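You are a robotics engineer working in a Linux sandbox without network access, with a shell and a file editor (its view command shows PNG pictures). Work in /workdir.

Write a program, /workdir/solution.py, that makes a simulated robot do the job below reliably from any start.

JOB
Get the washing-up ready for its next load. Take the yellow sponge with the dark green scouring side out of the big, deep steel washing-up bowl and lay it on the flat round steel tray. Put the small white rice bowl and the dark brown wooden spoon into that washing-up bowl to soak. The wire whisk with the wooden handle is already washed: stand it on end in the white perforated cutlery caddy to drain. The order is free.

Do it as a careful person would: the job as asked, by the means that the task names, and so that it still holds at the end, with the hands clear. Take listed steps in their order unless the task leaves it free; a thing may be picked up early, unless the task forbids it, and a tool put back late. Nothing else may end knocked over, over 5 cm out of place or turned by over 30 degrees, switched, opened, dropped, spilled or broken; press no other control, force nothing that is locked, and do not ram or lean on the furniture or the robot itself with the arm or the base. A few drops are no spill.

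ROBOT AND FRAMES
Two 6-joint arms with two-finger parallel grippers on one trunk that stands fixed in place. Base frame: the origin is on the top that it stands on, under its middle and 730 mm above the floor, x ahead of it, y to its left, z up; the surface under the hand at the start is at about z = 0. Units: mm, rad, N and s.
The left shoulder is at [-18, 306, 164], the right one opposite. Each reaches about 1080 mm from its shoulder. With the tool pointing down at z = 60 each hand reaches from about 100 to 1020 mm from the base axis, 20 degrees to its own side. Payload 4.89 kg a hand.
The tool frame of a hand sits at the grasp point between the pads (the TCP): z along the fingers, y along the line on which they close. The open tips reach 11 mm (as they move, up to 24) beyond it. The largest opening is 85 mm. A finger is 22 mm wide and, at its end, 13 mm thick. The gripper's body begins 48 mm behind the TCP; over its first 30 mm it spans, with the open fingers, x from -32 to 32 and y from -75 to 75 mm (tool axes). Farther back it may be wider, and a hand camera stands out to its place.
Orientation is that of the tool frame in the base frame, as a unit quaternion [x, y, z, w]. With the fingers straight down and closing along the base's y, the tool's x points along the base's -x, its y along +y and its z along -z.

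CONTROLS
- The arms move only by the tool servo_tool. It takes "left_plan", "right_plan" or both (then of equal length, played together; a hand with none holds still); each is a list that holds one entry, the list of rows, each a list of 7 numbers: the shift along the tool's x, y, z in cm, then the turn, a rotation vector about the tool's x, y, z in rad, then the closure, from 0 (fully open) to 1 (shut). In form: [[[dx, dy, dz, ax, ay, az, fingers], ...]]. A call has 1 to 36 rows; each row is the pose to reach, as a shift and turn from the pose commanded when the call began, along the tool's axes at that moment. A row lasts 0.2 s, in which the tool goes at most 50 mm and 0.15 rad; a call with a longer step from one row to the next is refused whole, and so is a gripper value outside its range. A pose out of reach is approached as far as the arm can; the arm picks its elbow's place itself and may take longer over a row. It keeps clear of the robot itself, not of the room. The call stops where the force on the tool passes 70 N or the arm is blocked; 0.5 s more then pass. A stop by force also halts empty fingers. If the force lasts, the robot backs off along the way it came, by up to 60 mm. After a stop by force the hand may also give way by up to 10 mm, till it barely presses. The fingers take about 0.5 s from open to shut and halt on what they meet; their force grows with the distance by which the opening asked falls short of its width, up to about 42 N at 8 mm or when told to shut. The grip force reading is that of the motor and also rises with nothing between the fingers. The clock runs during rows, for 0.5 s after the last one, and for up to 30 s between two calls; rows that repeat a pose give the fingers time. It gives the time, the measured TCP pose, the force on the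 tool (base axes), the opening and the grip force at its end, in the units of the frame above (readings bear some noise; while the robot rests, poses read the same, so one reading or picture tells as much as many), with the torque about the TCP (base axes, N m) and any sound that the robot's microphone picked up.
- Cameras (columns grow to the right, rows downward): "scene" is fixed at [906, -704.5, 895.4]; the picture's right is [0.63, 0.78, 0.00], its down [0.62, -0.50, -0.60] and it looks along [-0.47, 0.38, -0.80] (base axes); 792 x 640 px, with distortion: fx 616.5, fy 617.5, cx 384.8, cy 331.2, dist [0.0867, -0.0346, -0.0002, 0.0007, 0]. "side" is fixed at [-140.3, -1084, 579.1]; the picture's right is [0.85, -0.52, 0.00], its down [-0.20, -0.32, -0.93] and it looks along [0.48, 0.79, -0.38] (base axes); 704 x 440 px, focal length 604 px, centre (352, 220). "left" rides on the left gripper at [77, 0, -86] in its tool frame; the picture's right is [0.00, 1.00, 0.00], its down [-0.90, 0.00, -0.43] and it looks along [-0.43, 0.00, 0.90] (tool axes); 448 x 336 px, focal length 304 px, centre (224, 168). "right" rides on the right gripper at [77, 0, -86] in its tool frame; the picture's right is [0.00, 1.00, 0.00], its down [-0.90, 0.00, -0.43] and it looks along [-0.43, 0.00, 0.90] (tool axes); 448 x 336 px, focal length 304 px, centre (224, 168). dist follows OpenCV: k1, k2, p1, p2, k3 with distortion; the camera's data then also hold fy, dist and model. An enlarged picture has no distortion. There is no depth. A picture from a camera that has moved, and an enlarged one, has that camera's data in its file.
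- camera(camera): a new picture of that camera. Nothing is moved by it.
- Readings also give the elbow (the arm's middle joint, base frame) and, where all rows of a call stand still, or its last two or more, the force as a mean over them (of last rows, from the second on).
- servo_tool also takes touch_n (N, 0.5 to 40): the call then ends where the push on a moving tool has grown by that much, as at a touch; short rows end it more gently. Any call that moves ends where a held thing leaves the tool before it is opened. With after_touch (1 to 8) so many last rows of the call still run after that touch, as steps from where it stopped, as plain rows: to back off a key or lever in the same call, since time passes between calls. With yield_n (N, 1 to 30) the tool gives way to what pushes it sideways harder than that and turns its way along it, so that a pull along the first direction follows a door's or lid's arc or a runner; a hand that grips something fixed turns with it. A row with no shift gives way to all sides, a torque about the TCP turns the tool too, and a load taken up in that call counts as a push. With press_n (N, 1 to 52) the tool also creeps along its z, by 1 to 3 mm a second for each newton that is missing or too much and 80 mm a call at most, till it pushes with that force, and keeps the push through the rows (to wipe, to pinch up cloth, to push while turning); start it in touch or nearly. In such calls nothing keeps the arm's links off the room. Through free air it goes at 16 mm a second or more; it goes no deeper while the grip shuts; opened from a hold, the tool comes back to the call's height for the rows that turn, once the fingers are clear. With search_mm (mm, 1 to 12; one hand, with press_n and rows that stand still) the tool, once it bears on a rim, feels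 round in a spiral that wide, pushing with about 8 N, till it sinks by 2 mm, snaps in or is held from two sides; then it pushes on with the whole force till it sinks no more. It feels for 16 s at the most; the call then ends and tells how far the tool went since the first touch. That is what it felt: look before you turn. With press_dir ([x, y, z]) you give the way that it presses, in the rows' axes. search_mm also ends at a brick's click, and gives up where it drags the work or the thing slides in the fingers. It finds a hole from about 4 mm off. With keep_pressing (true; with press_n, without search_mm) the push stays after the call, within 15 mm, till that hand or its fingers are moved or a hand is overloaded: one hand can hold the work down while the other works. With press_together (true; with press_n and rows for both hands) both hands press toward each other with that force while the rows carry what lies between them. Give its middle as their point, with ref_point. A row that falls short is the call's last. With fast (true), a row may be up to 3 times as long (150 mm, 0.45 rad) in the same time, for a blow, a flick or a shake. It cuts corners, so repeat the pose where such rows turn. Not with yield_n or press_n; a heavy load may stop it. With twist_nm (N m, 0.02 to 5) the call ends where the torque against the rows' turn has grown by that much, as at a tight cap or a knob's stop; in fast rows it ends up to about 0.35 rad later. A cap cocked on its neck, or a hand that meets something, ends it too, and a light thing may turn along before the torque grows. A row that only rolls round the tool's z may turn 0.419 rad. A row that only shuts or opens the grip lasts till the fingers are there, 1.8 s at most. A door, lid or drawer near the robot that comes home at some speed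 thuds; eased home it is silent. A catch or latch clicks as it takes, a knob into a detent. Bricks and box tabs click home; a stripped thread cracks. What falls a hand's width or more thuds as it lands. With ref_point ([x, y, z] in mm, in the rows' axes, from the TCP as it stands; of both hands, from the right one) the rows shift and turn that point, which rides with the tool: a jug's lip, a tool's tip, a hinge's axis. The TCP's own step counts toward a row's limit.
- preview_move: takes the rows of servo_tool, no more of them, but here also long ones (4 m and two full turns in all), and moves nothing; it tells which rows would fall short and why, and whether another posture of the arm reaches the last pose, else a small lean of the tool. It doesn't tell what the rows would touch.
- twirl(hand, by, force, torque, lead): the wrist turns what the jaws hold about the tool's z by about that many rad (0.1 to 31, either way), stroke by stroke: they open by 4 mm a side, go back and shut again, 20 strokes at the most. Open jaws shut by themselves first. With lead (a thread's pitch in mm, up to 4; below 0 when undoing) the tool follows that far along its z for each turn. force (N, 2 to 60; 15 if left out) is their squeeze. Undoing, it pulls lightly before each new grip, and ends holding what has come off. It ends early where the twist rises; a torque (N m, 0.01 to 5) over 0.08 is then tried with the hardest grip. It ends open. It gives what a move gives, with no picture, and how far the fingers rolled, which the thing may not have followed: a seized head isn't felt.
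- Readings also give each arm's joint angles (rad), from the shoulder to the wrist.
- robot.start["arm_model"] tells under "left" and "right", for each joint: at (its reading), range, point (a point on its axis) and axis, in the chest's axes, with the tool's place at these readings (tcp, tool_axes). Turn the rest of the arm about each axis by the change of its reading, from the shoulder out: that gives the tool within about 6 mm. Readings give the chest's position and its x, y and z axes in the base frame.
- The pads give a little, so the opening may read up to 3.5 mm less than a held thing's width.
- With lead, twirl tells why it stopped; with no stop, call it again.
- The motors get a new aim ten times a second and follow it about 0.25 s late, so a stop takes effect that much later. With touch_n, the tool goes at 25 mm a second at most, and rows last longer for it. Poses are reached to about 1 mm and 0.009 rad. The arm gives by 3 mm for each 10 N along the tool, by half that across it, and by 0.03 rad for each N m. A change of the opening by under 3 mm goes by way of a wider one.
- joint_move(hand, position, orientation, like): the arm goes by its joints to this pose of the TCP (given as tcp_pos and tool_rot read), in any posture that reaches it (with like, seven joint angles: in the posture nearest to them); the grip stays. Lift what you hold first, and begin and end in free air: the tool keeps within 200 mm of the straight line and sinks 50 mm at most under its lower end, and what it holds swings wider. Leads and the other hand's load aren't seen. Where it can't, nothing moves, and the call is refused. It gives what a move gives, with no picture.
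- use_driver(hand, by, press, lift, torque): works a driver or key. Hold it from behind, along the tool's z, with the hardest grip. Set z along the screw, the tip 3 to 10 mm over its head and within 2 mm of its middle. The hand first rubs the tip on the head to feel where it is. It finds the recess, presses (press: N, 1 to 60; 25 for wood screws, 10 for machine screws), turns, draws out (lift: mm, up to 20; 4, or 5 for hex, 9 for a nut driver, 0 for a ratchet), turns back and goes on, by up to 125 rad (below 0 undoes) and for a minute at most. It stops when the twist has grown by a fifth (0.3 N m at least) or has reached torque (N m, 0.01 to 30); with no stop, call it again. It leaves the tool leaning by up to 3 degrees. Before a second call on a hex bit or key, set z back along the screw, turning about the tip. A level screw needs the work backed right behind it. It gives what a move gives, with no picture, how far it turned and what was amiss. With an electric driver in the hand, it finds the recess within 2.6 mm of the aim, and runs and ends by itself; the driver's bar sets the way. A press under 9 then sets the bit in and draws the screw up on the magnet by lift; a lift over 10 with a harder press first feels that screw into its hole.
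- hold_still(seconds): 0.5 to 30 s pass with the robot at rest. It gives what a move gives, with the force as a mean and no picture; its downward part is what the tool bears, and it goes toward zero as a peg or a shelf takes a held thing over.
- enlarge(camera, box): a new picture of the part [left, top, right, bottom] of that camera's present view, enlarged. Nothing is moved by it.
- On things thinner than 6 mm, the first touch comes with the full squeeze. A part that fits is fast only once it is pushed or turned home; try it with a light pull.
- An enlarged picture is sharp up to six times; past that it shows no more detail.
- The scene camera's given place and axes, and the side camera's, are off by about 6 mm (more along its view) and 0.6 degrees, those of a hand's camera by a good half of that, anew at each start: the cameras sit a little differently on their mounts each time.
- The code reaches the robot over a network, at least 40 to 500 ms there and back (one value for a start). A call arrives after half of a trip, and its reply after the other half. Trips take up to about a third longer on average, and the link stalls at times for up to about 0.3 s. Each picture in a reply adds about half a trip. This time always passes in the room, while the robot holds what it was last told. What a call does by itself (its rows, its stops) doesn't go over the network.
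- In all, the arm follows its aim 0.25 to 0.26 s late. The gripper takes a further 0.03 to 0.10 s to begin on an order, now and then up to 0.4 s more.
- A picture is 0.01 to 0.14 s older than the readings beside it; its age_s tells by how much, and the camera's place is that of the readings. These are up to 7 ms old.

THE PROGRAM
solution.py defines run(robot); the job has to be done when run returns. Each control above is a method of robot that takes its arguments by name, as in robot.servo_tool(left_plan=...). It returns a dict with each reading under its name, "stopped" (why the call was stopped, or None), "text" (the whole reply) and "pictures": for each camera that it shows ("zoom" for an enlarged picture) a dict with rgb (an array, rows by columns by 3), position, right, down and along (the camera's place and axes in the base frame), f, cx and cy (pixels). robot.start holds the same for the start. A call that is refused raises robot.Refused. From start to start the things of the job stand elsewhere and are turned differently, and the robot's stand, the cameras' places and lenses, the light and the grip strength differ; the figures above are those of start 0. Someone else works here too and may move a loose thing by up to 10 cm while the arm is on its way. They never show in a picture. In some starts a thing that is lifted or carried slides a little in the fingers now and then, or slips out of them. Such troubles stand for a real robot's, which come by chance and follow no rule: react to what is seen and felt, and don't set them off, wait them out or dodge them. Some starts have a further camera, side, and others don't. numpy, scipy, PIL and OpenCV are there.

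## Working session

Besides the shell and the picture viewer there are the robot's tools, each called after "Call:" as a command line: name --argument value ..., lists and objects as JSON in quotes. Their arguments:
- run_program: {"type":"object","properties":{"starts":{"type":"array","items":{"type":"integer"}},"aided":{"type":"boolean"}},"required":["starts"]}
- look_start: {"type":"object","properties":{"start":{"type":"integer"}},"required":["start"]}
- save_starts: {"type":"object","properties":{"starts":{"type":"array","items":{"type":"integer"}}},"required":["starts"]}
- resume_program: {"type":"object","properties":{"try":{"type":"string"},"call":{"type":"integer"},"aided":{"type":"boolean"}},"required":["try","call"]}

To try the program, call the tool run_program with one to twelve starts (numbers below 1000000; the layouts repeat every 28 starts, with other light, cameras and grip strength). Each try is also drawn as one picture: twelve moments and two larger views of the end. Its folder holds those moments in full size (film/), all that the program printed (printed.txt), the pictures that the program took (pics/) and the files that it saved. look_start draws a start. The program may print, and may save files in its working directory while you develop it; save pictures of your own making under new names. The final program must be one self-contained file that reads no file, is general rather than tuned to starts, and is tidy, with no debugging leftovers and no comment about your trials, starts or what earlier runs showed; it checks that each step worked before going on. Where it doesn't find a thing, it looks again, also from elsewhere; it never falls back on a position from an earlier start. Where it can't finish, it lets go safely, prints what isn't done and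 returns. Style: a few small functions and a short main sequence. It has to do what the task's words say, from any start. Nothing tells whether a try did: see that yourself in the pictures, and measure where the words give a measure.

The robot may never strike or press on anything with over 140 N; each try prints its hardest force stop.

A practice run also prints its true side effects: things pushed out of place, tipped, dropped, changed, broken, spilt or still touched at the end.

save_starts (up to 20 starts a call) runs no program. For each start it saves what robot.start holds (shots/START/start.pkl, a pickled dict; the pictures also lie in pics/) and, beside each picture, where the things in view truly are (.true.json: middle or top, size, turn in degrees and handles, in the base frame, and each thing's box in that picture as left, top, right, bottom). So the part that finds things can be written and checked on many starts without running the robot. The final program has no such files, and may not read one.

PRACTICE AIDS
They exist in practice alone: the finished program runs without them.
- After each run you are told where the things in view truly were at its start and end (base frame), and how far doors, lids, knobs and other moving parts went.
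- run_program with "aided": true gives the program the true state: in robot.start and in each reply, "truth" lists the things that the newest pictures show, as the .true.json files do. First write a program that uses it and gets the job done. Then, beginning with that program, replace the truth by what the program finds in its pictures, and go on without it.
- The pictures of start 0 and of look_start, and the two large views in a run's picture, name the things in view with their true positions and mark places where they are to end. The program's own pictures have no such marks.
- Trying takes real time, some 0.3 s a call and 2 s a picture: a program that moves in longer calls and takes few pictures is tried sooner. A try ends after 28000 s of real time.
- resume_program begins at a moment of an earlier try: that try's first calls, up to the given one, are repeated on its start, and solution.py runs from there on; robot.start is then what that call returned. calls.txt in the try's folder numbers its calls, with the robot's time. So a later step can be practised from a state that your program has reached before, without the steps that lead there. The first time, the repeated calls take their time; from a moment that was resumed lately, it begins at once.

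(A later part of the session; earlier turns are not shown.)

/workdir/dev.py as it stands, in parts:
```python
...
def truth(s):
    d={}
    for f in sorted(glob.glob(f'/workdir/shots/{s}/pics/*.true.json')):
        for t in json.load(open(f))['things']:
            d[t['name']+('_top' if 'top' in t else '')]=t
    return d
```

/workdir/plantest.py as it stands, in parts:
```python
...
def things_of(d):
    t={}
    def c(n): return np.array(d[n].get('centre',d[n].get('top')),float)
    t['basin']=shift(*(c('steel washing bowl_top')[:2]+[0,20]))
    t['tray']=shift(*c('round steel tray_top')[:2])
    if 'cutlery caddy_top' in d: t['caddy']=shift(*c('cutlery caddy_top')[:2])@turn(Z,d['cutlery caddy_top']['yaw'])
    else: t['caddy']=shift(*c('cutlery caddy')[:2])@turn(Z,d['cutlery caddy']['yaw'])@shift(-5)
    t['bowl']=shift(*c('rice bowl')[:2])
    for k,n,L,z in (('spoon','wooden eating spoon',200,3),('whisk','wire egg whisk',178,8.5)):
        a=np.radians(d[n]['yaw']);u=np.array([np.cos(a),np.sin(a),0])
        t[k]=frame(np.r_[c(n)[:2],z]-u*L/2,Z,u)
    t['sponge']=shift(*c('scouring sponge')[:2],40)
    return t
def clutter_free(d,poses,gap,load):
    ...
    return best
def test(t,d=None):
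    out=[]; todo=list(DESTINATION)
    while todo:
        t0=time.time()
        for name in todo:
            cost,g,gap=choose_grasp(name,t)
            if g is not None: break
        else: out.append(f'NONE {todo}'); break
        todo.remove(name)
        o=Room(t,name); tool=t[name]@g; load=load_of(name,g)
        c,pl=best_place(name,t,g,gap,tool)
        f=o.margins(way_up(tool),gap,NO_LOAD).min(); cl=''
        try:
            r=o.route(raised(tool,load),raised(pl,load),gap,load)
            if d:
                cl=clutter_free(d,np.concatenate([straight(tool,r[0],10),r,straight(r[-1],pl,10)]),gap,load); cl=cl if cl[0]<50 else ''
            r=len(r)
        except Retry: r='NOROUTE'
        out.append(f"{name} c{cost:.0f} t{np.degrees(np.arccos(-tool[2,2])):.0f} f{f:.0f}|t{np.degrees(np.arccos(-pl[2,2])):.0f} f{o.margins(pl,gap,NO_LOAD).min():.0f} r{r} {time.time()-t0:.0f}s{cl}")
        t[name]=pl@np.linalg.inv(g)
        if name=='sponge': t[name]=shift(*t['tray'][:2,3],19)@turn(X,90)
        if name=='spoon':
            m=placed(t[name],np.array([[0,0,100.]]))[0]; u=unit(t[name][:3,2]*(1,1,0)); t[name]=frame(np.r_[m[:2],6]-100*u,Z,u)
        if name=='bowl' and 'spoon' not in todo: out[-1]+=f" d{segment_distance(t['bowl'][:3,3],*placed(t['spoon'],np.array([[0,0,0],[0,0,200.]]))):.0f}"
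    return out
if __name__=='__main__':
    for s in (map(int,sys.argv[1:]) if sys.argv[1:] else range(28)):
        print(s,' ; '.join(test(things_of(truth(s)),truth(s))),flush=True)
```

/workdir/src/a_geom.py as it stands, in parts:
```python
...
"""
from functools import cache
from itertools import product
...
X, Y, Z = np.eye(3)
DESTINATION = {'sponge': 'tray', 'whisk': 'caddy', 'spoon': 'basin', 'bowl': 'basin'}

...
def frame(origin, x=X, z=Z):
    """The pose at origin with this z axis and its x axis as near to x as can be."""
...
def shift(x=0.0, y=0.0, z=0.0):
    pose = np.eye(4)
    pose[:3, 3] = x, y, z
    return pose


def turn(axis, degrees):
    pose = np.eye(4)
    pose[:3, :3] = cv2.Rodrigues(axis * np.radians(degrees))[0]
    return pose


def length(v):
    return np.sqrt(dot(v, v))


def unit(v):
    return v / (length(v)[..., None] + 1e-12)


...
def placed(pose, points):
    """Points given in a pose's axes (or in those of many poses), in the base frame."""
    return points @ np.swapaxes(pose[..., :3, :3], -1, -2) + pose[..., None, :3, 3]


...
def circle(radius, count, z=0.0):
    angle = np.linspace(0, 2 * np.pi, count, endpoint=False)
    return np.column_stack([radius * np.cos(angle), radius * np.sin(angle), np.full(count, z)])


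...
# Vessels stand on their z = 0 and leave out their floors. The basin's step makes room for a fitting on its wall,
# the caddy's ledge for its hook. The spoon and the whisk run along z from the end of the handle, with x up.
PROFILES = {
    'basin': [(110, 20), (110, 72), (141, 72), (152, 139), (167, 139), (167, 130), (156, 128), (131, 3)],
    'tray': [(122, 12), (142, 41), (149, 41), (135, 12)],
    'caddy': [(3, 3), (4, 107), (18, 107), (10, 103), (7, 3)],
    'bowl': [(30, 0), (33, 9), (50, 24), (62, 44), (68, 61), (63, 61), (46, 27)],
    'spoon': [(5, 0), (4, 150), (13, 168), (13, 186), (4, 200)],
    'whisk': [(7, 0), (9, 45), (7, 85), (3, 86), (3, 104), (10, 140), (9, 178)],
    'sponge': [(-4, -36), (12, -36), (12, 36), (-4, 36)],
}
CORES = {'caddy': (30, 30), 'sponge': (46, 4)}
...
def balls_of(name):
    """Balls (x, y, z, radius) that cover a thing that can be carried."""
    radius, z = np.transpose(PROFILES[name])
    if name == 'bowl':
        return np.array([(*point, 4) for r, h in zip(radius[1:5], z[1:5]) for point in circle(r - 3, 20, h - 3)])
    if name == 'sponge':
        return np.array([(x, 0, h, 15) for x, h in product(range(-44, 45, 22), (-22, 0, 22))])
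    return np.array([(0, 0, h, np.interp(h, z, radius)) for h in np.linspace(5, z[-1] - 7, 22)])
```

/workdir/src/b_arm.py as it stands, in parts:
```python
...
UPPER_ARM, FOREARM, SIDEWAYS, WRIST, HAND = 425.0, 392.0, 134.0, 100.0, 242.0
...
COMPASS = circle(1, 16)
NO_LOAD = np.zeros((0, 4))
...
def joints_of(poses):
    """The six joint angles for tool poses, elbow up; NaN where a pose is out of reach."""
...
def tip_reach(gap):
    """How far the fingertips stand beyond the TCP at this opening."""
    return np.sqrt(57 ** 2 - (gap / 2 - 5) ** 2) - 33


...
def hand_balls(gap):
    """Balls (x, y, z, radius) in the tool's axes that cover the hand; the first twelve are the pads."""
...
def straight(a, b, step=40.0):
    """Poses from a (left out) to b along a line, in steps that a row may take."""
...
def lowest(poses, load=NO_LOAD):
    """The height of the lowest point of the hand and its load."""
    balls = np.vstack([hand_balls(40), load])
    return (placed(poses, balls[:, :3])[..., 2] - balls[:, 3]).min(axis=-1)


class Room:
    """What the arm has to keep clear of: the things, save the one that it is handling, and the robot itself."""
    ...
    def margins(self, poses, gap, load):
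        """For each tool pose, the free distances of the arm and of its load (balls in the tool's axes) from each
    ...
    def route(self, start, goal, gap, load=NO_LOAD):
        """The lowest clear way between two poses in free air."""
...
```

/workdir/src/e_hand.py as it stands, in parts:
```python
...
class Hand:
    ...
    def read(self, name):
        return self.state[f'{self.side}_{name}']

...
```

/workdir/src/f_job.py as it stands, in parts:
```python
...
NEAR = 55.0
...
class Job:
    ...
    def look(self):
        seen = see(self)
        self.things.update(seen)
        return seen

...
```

```bash
cd /workdir; mkdir -p old/src3; cp src/*.py old/src3/
python3 - <<'E'
s=open('src/a_geom.py').read()
s=s.replace("{'sponge': 'tray', 'whisk': 'caddy', 'spoon': 'basin', 'bowl': 'basin'}","{'sponge': 'tray', 'spoon': 'basin', 'bowl': 'basin', 'whisk': 'caddy'}")
s=s.replace("""    'spoon': [(5, 0)""","""    'jug': [(45, 0), (62, 40), (100, 50), (100, 146), (0, 146)],
    'spoon': [(5, 0)""")
s=s.replace("""    'sponge': [(-4, -36)""","""    'standing whisk': [(45, 107), (95, 165), (50, 182), (0, 184)],
    'sponge': [(-4, -36)""")
s=s.replace("""the caddy's ledge for its hook. The spoon and the whisk run along z from the end of the handle, with x up.""","""the caddy's ledge for its hook, the jug's for its handle. The spoon and the whisk run along z from the end of the
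# handle, with x up; the standing whisk may lean any way. The sponge runs along x and is green toward -y.""")
open('src/a_geom.py','w').write(s)
s=open('src/b_arm.py').read()
s=s.replace("""            radius, z = np.transpose(PROFILES[name])
            extents += list(placed(pose, np.outer(z, Z)) @ COMPASS.T + radius[:, None] + max(CORES.get(name, [0])))
""","""            radius, z = np.transpose(PROFILES[name])
            if name != 'jug':
                extents += list(placed(pose, np.outer(z, Z)) @ COMPASS.T + radius[:, None] + max(CORES.get(name, [0])))
""")
open('src/b_arm.py','w').write(s)
E
cat > src/c_plan.py <<'E'


# ---------------------------------------------------------------- how to take a thing and where to put it

FLOOR = 3.0
CARRY_HEIGHT = 170.0
HALF_THICKNESS = {'spoon': 3.0, 'whisk': 8.5}

# The tool's pose in the thing's axes, the opening to come with, the opening to close to, and what speaks against it.
Grasp = namedtuple('Grasp', 'pose gap squeeze cost')


def lies_flat(sponge):
    return abs(sponge[2, 1]) > 0.7


def pinches(name, places, pitches, gap, squeeze=0, skew=0):
    """Grasps across a lying spoon or whisk, with the fingertips just above what it lies on."""
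    for along, pitch, spin in product(places, pitches, (0, 180)):
        tool = (shift(z=along) @ turn(X, skew) @ turn(Y, pitch) @ frame(np.zeros(3), Z, -X) @ turn(Z, spin)
                @ shift(z=6 - tip_reach(gap)))
        tips = placed(tool, hand_balls(gap)[:12, :3])[:, 0].min() - 6.5
        yield Grasp(shift(x=1 - HALF_THICKNESS[name] - tips) @ tool, gap, squeeze, places[along] + pitches[pitch])


def grasps_of(name, pose):
    """The whisk is best taken by its wires, since it stands straighter on its handle."""
    if name == 'spoon':
        return [*pinches(name, {115: 0, 95: 2, 135: 2, 75: 12, 55: 36, 35: 60},
                         {0: 0, -12: 6, 12: 6, -24: 16, 24: 16, -36: 32, 36: 32}, 28)]
    if name == 'whisk':
        return [*pinches(name, {148: 0}, {-35: 0, -45: 4, -25: 5, -55: 14, -15: 14, 0: 30}, 34),
                *pinches(name, {30: 150, 45: 155}, {35: 0, 45: 4, 25: 5, 15: 14, 0: 30}, 34)]
    if name == 'bowl':
        return [Grasp(turn(Z, angle) @ shift(61, 0, 47) @ turn(Y, lean) @ frame(np.zeros(3), Y, -Z) @ turn(Z, spin)
                      @ shift(z=-12), 36, 0, abs(lean - 10))
                for angle, lean, spin in product(range(0, 360, 15), (10, 2, 22), (0, 180))]
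    top, gap, squeeze = frame((0, 0, 39), X, -Z), 60, 12
    if lies_flat(pose):
        top, gap, squeeze = frame(np.zeros(3), X, -Y * np.sign(pose[2, 1])) @ shift(z=-6), 85, 55
    return [Grasp(shift(x=along) @ top @ turn(Z, spin) @ turn(Y, pitch), gap, squeeze, abs(along) / 2 + abs(pitch))
            for along, pitch, spin in product((0, -12, 12, -24, 24), (0, -15, 15), (0, 180))]


def resting_places(name, things):
    """Places as (pose of the thing as it is let go, cost)."""
    vessel = shift(z=FLOOR) @ things[DESTINATION[name]]
    for yaw in range(0, 360, 15):
        there = vessel @ turn(Z, yaw)
        if name == 'spoon':
            for (aside, cost), side, pitch in product(((28, 0), (42, 12), (14, 30)), (-1, 1), (0, -12, 12, -24)):
                yield (there @ shift(0, side * aside, 3 + 95 * abs(np.sin(np.radians(pitch)))) @ turn(Y, -pitch)
                       @ frame((-100, 0, 0), Z, X), cost + abs(pitch))
        elif name == 'bowl':
            for aside, spin in product((34, 24), range(0, 360, 20)):
                yield there @ shift(x=aside) @ turn(Z, spin), 34 - aside
        elif name == 'whisk':
            yield from ((there @ shift(x=5), 0), (there @ shift(5, 0, 178) @ turn(X, 180), 0))
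        elif lies_flat(things[name]):
            yield there @ shift(z=14) @ turn(X, 90 * np.sign(things[name][2, 1])), 0
        else:
            yield there @ shift(y=-35) @ turn(X, -50) @ shift(y=-16, z=36), 0


def withdrawn(name, tool):
    """Where the open hand goes before it rises. It turns upright to let a leaning sponge slide off the finger."""
    if name == 'sponge' and abs(tool[2, 1]) > 0.5:
        side = np.sign(tool[2, 1])
        return tool @ shift(0, -12 * side, -8) @ turn(X, 30 * side)
    return tool @ shift(z=-45) if name == 'whisk' else tool


def raised(tool, load=NO_LOAD):
    """The pose above this one (or above each of many) at which the hand and its load pass over everything."""
    high = tool.copy()
    high[..., 2, 3] += np.maximum(CARRY_HEIGHT - lowest(tool, load), 20)
    return high


def way_up(tool, load=NO_LOAD):
    return np.linspace(tool, raised(tool, load), 10)


def load_of(name, grasp):
    balls = balls_of(name)
    return np.column_stack([placed(np.linalg.inv(grasp.pose), balls[:, :3]), balls[:, 3]])


def repeats(tools, tried):
    """The cost of doing again what has failed before."""
    return sum(30 * (length(((tools - tool) @ shift(z=-100))[..., :3, 3]) < 16) for tool in tried)


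def clear_grasps(room, pose, grasps, tried):
    """The grasps for which there is room, with all their costs, the cheapest first."""
    tools = pose @ np.array([grasp.pose for grasp in grasps])
    costs = [grasp.cost + room.cost(way_up(tool), grasp.gap) for grasp, tool in zip(grasps, tools)] + repeats(tools, tried)
    return [grasps[k]._replace(cost=costs[k]) for k in np.argsort(costs) if costs[k] < np.inf]


def best_place(name, things, grasp, tried):
    """The cheapest way to put the thing down from this grasp, as (cost with that of the grasp, tool pose)."""
    poses, costs = map(np.array, zip(*resting_places(name, things)))
    room, tools, load, start = Room(things, name), poses @ grasp.pose, load_of(name, grasp), things[name] @ grasp.pose
    costs = costs + 3 * np.nan_to_num(np.abs(joints_of(tools) - joints_of(start))[:, 3:].sum(axis=1))
    costs += 0.04 * length((tools @ shift(z=-HAND))[:, :2, 3] - room.middle) + repeats(tools, tried)
    few = np.argsort(costs + room.cost([tools], grasp.gap, load))[:16]
    leaving = way_up(np.array([withdrawn(name, tool) for tool in tools[few]]))
    costs = costs[few] + room.cost(way_up(tools[few], load), grasp.gap, load) + room.cost(leaving, grasp.gap) / 2
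    return grasp.cost + costs.min() + room.cost(way_up(start, load)[-1:], grasp.gap, load), tools[few[np.argmin(costs)]]


def plan_move(name, things, tried):
    """The cheapest way to take the thing to where it belongs, as (cost, tool pose at which to let go, grasp)."""
    plans = [(np.inf, None, None)]
    for rank, grasp in enumerate(clear_grasps(Room(things, name), things[name], grasps_of(name, things[name]), tried)[:30]):
        if rank >= 6 and min(plan[0] for plan in plans) < np.inf:
            break
        plans.append((*best_place(name, things, grasp, tried), grasp))
    return min(plans, key=lambda plan: plan[0])


def plan_drag(name, things, tried):
    """The cheapest way to slide a hemmed-in spoon or whisk to where it can be taken, in the form of plan_move.
    The fingers may stand askew for it; they then close only so far that they do not twist it."""
    room, pose, grasps = Room(things, name), things[name], []
    places = {along: abs(along - 100) / 5 for along in range(15, 140 if name == 'spoon' else 80, 20)}
    for skew in (0, -20, 20, -40, 40):
        squeeze = {'spoon': 4, 'whisk': 13}[name] + abs(skew) // 2
        grasps += pinches(name, places, {pitch: (abs(pitch) + abs(skew)) / 2 for pitch in range(-48, 49, 16)},
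                          squeeze + 22, squeeze, skew)
    grasps, plans = clear_grasps(room, pose, grasps, tried)[:20], [(np.inf, None, None)]
    for move in np.vstack([circle(60, 12), circle(110, 12)]):
        across = length(np.cross(unit(move), pose[:3, 2]))
        for then in clear_grasps(room, shift(*move) @ pose, grasps_of(name, pose), [])[:1]:
            for grasp in grasps:
                slide = np.linspace(pose, shift(*move) @ pose, 6)[1:] @ grasp.pose
                cost = room.cost(slide, grasp.gap, load_of(name, grasp)) + room.cost(way_up(slide[-1]), grasp.gap)
                plans.append((cost + grasp.cost + then.cost + length(move) / 6 + grasp.squeeze * (1 - across), slide[-1], grasp))
    return min(plans, key=lambda plan: plan[0])
E
sed -i 's/^from functools import cache/from collections import namedtuple\nfrom functools import cache/' src/a_geom.py
python3 - <<'E'
s=open('/workdir/plantest.py').read()
a=s.index('def test(')
s=s[:a].replace("    t['sponge']=shift(*c('scouring sponge')[:2],40)\n","    t['sponge']=shift(*c('scouring sponge')[:2],41)\n    t['jug']=shift(*t['basin'][:3,3]+(-102,615,0))\n")+'''def test(t,d=None):
    out=[]
    for name in DESTINATION:
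        t0=time.time(); pre=''
        cost,pl,g=plan_move(name,t,[])
        if cost>LIMIT and name in HALF_THICKNESS:
            c2,end,g2=plan_drag(name,t,[]); pre=f'[{cost:.0f} DRAG {c2:.0f}'
            if g2:
                new=end@np.linalg.inv(g2.pose); pre+=f' sq{g2.squeeze} {(new-t[name])[:2,3].round()}'; t[name]=new
                cost,pl,g=plan_move(name,t,[])
            pre+='] '
        if g is None: out.append(pre+f'NONE {name}'); continue
        o=Room(t,name); tool=t[name]@g.pose; load=load_of(name,g); gap=g.gap
        f=o.margins(way_up(tool),gap,NO_LOAD).min(); cl=''
        try:
            r=o.route(raised(tool,load),raised(pl,load),gap,load)
            if d:
                cl=clutter_free(d,np.concatenate([straight(tool,r[0],10),r,straight(r[-1],pl,10)]),gap,load); cl=cl if cl[0]<40 else ''
            r=len(r)
        except Retry: r='NOROUTE'
        out.append(pre+f"{name[:3]} c{cost:.0f} t{np.degrees(np.arccos(-tool[2,2])):.0f} f{f:.0f}|f{o.margins(pl,gap,NO_LOAD).min():.0f} r{r} {time.time()-t0:.0f}s{cl}")
        t[name]=pl@np.linalg.inv(g.pose)
        if name=='sponge': t[name]=shift(*t['tray'][:2,3],19)@turn(X,-90)
        if name=='spoon':
            m=placed(t[name],np.array([[0,0,100.]]))[0]; u=unit(t[name][:3,2]*(1,1,0)); t[name]=frame(np.r_[m[:2],6]-100*u,Z,u)
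    return out
LIMIT=140
def one(s): return f'{s} '+' ; '.join(test(things_of(truth(s)),truth(s)))
if __name__=='__main__':
    from multiprocessing import Pool
    with Pool(2) as p:
        for l in p.imap(one,map(int,sys.argv[1:]) if sys.argv[1:] else range(28)): print(l,flush=True)
'''
open('/workdir/plantest.py','w').write(s)
E
export OMP_NUM_THREADS=1 OPENBLAS_NUM_THREADS=1; sed -i 's/ + repeats(tools, tried)\n    return/XX/; s/    costs = \[grasp.cost + room.cost(way_up(tool), grasp.gap) for grasp, tool in zip(grasps, tools)\] + repeats(tools, tried)/    costs = [grasp.cost + room.cost(way_up(tool), grasp.gap) + repeats(tool, tried) for grasp, tool in zip(grasps, tools)]/' src/c_plan.py; time python3 plantest.py
```

```text
0 spo c15 t0 f24|f26 r14 1s ; spo c70 t24 f37|f17 r11 2s ; bow c49 t10 f50|f12 r29 3s ; whi c16 t35 f23|f34 r28 1s
1 spo c14 t0 f24|f27 r19 1s ; spo c49 t12 f39|f26 r17 2s ; bow c47 t10 f50|f12 r15 2s ; whi c30 t25 f12|f15 r34 0s
2 spo c16 t0 f24|f27 r18 1s ; spo c44 t0 f34|f24 r14 2s ; bow c46 t10 f47|f12 r18 2s ; whi c15 t35 f33|f22 r30 0s
3 spo c16 t0 f24|f26 r18 0s ; spo c67 t24 f28|f17 r13 1s ; bow c48 t10 f27|f12 r32 1s ; [160 DRAG 29 sq13 [-30. -52.]] whi c28 t25 f24|f22 r39 6s(39, 'measuring jug')
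4 spo c13 t0 f28|f22 r22 0s ; [inf DRAG 65 sq24 [52. 30.]] spo c59 t12 f23|f19 r13 9s ; bow c47 t10 f41|f12 r19 2s ; whi c11 t35 f33|f23 r22 0s
5 spo c14 t0 f24|f27 r19 0s ; spo c43 t0 f38|f24 r14 1s ; bow c48 t10 f35|f12 r30 2s ; whi c25 t25 f16|f34 r35 0s
6 spo c12 t0 f24|f27 r22 0s ; spo c46 t0 f24|f24 r14 1s ; bow c49 t10 f63|f12 r17 2s ; whi c10 t35 f23|f23 r21 0s
7 spo c14 t0 f24|f27 r19 0s ; spo c42 t0 f38|f15 r11 1s ; bow c50 t10 f44|f12 r20 2s ; whi c54 t0 f20|f14 r30 0s(5, 'plastic cup')
8 spo c17 t0 f24|f22 r18 0s ; spo c44 t0 f38|f24 r17 1s ; bow c45 t10 f55|f12 r17 2s ; whi c28 t25 f13|f34 r21 0s
9 spo c14 t0 f24|f27 r19 0s ; spo c44 t0 f19|f24 r14 1s ; bow c48 t10 f67|f12 r16 2s ; whi c30 t25 f28|f34 r49 0s
10 spo c14 t0 f24|f27 r19 1s ; spo c44 t0 f38|f24 r14 2s ; bow c46 t10 f54|f12 r12 2s ; [163 DRAG 82 sq13 [-55.  95.]] whi c91 t15 f2|f11 r22 5s
11 spo c13 t0 f24|f27 r19 1s ; spo c46 t0 f15|f15 r17 2s ; bow c48 t10 f29|f12 r18 2s ; [162 DRAG 40 sq13 [30. 52.]] whi c34 t15 f17|f14 r22 6s
12 spo c16 t0 f24|f20 r18 0s ; spo c44 t0 f38|f24 r14 1s ; bow c49 t10 f19|f12 r34 2s ; [173 DRAG 34 sq13 [-52.  30.]] whi c26 t25 f14|f28 r21 6s
13 spo c14 t0 f24|f27 r19 0s ; [inf DRAG 72 sq4 [110.   0.]] spo c49 t12 f25|f26 r12 8s ; bow c47 t10 f54|f12 r15 2s ; whi c36 t25 f9|f19 r30 0s
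14 spo c15 t0 f24|f27 r18 0s ; spo c59 t12 f19|f19 r12 2s ; bow c50 t10 f40|f12 r30 2s ; whi c10 t35 f23|f29 r20 0s
15 spo c15 t0 f24|f25 r18 0s ; spo c48 t0 f14|f15 r13 1s ; bow c48 t10 f67|f12 r30 2s ; whi c88 t0 f5|f27 r25 0s
16 spo c14 t0 f24|f27 r19 0s ; spo c45 t0 f15|f15 r16 1s ; bow c48 t10 f67|f12 r17 1s ; whi c16 t35 f23|f34 r24 0s
17 spo c14 t0 f24|f27 r19 0s ; [inf DRAG 106 sq24 [-95.  55.]] spo c72 t24 f16|f39 r24 9s ; bow c48 t10 f67|f12 r30 2s ; whi c18 t35 f26|f34 r41 1s
18 spo c15 t0 f24|f25 r19 0s ; spo c65 t12 f22|f25 r15 1s ; bow c47 t10 f25|f12 r27 2s ; whi c24 t25 f16|f19 r30 0s
19 spo c15 t0 f24|f27 r19 0s ; spo c44 t0 f18|f24 r14 1s ; bow c49 t10 f34|f12 r33 2s ; whi c12 t35 f33|f30 r22 0s
20 spo c14 t0 f24|f27 r19 0s ; spo c43 t0 f38|f24 r16 2s ; bow c47 t10 f56|f12 r19 2s ; whi c13 t35 f33|f35 r22 0s
21 spo c13 t0 f24|f18 r25 1s ; spo c45 t0 f19|f24 r11 2s ; bow c48 t10 f67|f12 r15 2s ; [160 DRAG 23 sq13 [ 30. -52.]] whi c29 t25 f16|f22 r23 7s
22 spo c16 t0 f24|f27 r18 0s ; spo c63 t24 f14|f35 r13 2s ; bow c48 t10 f23|f12 r29 2s ; whi c32 t25 f12|f16 r22 0s
23 spo c13 t0 f24|f27 r19 0s ; spo c45 t0 f38|f24 r14 1s ; bow c50 t10 f67|f12 r34 2s ; [174 DRAG 19 sq13 [-60.   0.]] whi c11 t35 f29|f23 r33 6s
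24 spo c14 t0 f24|f27 r18 0s ; spo c64 t0 f8|f24 r14 1s ; bow c49 t10 f39|f12 r32 2s ; whi c17 t35 f14|f22 r30 0s(38, 'measuring jug')
25 spo c14 t0 f24|f19 r22 1s ; spo c44 t0 f26|f24 r17 1s ; bow c47 t10 f51|f12 r21 2s ; whi c12 t35 f33|f29 r27 0s
26 spo c15 t0 f24|f27 r19 0s ; spo c44 t0 f33|f24 r17 2s ; bow c47 t10 f67|f12 r15 2s ; whi c21 t25 f15|f34 r27 0s
27 spo c12 t0 f28|f27 r22 0s ; spo c44 t0 f29|f24 r15 1s ; bow c49 t10 f32|f12 r19 2s ; [163 DRAG 20 sq13 [30. 52.]] whi c14 t35 f22|f34 r23 6s
real	1m40.063s
user	2m34.124s
sys	0m6.508s
```

```bash
cd /workdir; export OMP_NUM_THREADS=1 OPENBLAS_NUM_THREADS=1; cat > /tmp/t7.py <<'E'
import sys; sys.path.insert(0,'/workdir')
from plantest import *
np.set_printoptions(linewidth=200,suppress=True)
for s in (3,10,11,12,21,23,27,7,15):
    t=things_of(truth(s)); del t['bowl'],t['spoon']
    room=Room(t,'whisk'); N=['clutter','fore','mast']+list(room.things)+['base','sh','upper','m1','m2','m3']
    o=[]
    for gap in (34,28):
        G=list(pinches('whisk',{148:0},{-45:0,-35:0,-25:0,-15:0,0:0,15:0},gap))
        M=[room.margins(way_up(t['whisk']@g.pose),gap,NO_LOAD).min(0) for g in G]
        M=[max(M[i:i+2],key=lambda m:m.min()) for i in range(0,len(M),2)]
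        o.append(' '.join(f'{m.min():.0f}{N[m.argmin()][:4]}' for m in M))
    print(s,placed(t['whisk'],np.array([[0,0,0],[0,0,178]]))[:,:2].round().tolist(),o)
d=truth(7); 
for n,t in d.items():
    if 'centre' in t: print(n,t['centre'],t.get('size'))
E
python3 /tmp/t7.py
```

```text
3 [[398.0, -165.0], [442.0, 7.0]] ['-42jug -40jug -24jug -13jug 15jug 33tray', '-42jug -41jug -24jug -13jug 15jug 33tray']
10 [[387.0, -279.0], [403.0, -457.0]] ['-14basi -13cadd -14basi -15basi -16basi -16basi', '-13basi -13basi -14basi -15basi -16basi -16basi']
11 [[300.0, -98.0], [296.0, -276.0]] ['-99clut -99clut -99clut -9uppe 23uppe 35tray', '-99clut -99clut -99clut -9uppe 23uppe 35tray']
12 [[395.0, 22.0], [411.0, -156.0]] ['-11tray -8tray -5tray -3tray -3tray -3tray', '-9tray -7tray -5tray -3tray -3tray -3tray']
21 [[273.0, -55.0], [95.0, -49.0]] ['-45m2 -42m2 -26m2 -14m2 -1m2 22m2', '-45m2 -43m2 -26m2 -14m2 -1m2 22m2']
23 [[366.0, -298.0], [406.0, -124.0]] ['-11jug -2tray -1tray 0tray -1tray 0tray', '-11jug 1tray 1tray 2tray 1tray 2tray']
27 [[311.0, -174.0], [341.0, -350.0]] ['-8cadd -7cadd -8cadd -7cadd -5cadd 5cadd', '-8cadd -7cadd -8cadd -7cadd -5cadd 5cadd']
7 [[163.0, 0.0], [163.0, -178.0]] ['-99clut -99clut -99clut -99clut 20uppe 38clut', '-99clut -99clut -99clut -99clut 20uppe 38clut']
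15 [[388.0, -107.0], [388.0, -285.0]] ['-20cadd -20cadd -10cadd -0cadd 10cadd 16tray', '-20cadd -21cadd -11cadd -0cadd 11cadd 16tray']
scouring sponge [645.0, -421.0, 41.0] None
rice bowl [19.0, -241.0, 31.0] [136.0, 133.0, 61.0]
wooden eating spoon [322.0, -226.0, 4.0] [200.0, 29.0, 7.0]
wire egg whisk [163.0, -89.0, 9.0] [178.0, 21.0, 18.0]
plastic cup [400.0, -650.0, 56.0] [79.0, 63.0, 112.0]
steel washing bowl [595.0, -407.0, 69.0] [334.0, 333.0, 139.0]
round steel tray [585.0, -100.0, 20.0] [298.0, 298.0, 41.0]
measuring jug [500.0, 220.0, 73.0] [173.0, 120.0, 145.0]
chopping board [525.0, -893.0, 160.0] [303.0, 187.0, 4.0]
mug [780.0, 182.0, 48.0] [116.0, 78.0, 95.0]
olive oil bottle [595.0, 355.0, 144.0] [62.0, 62.0, 288.0]
```

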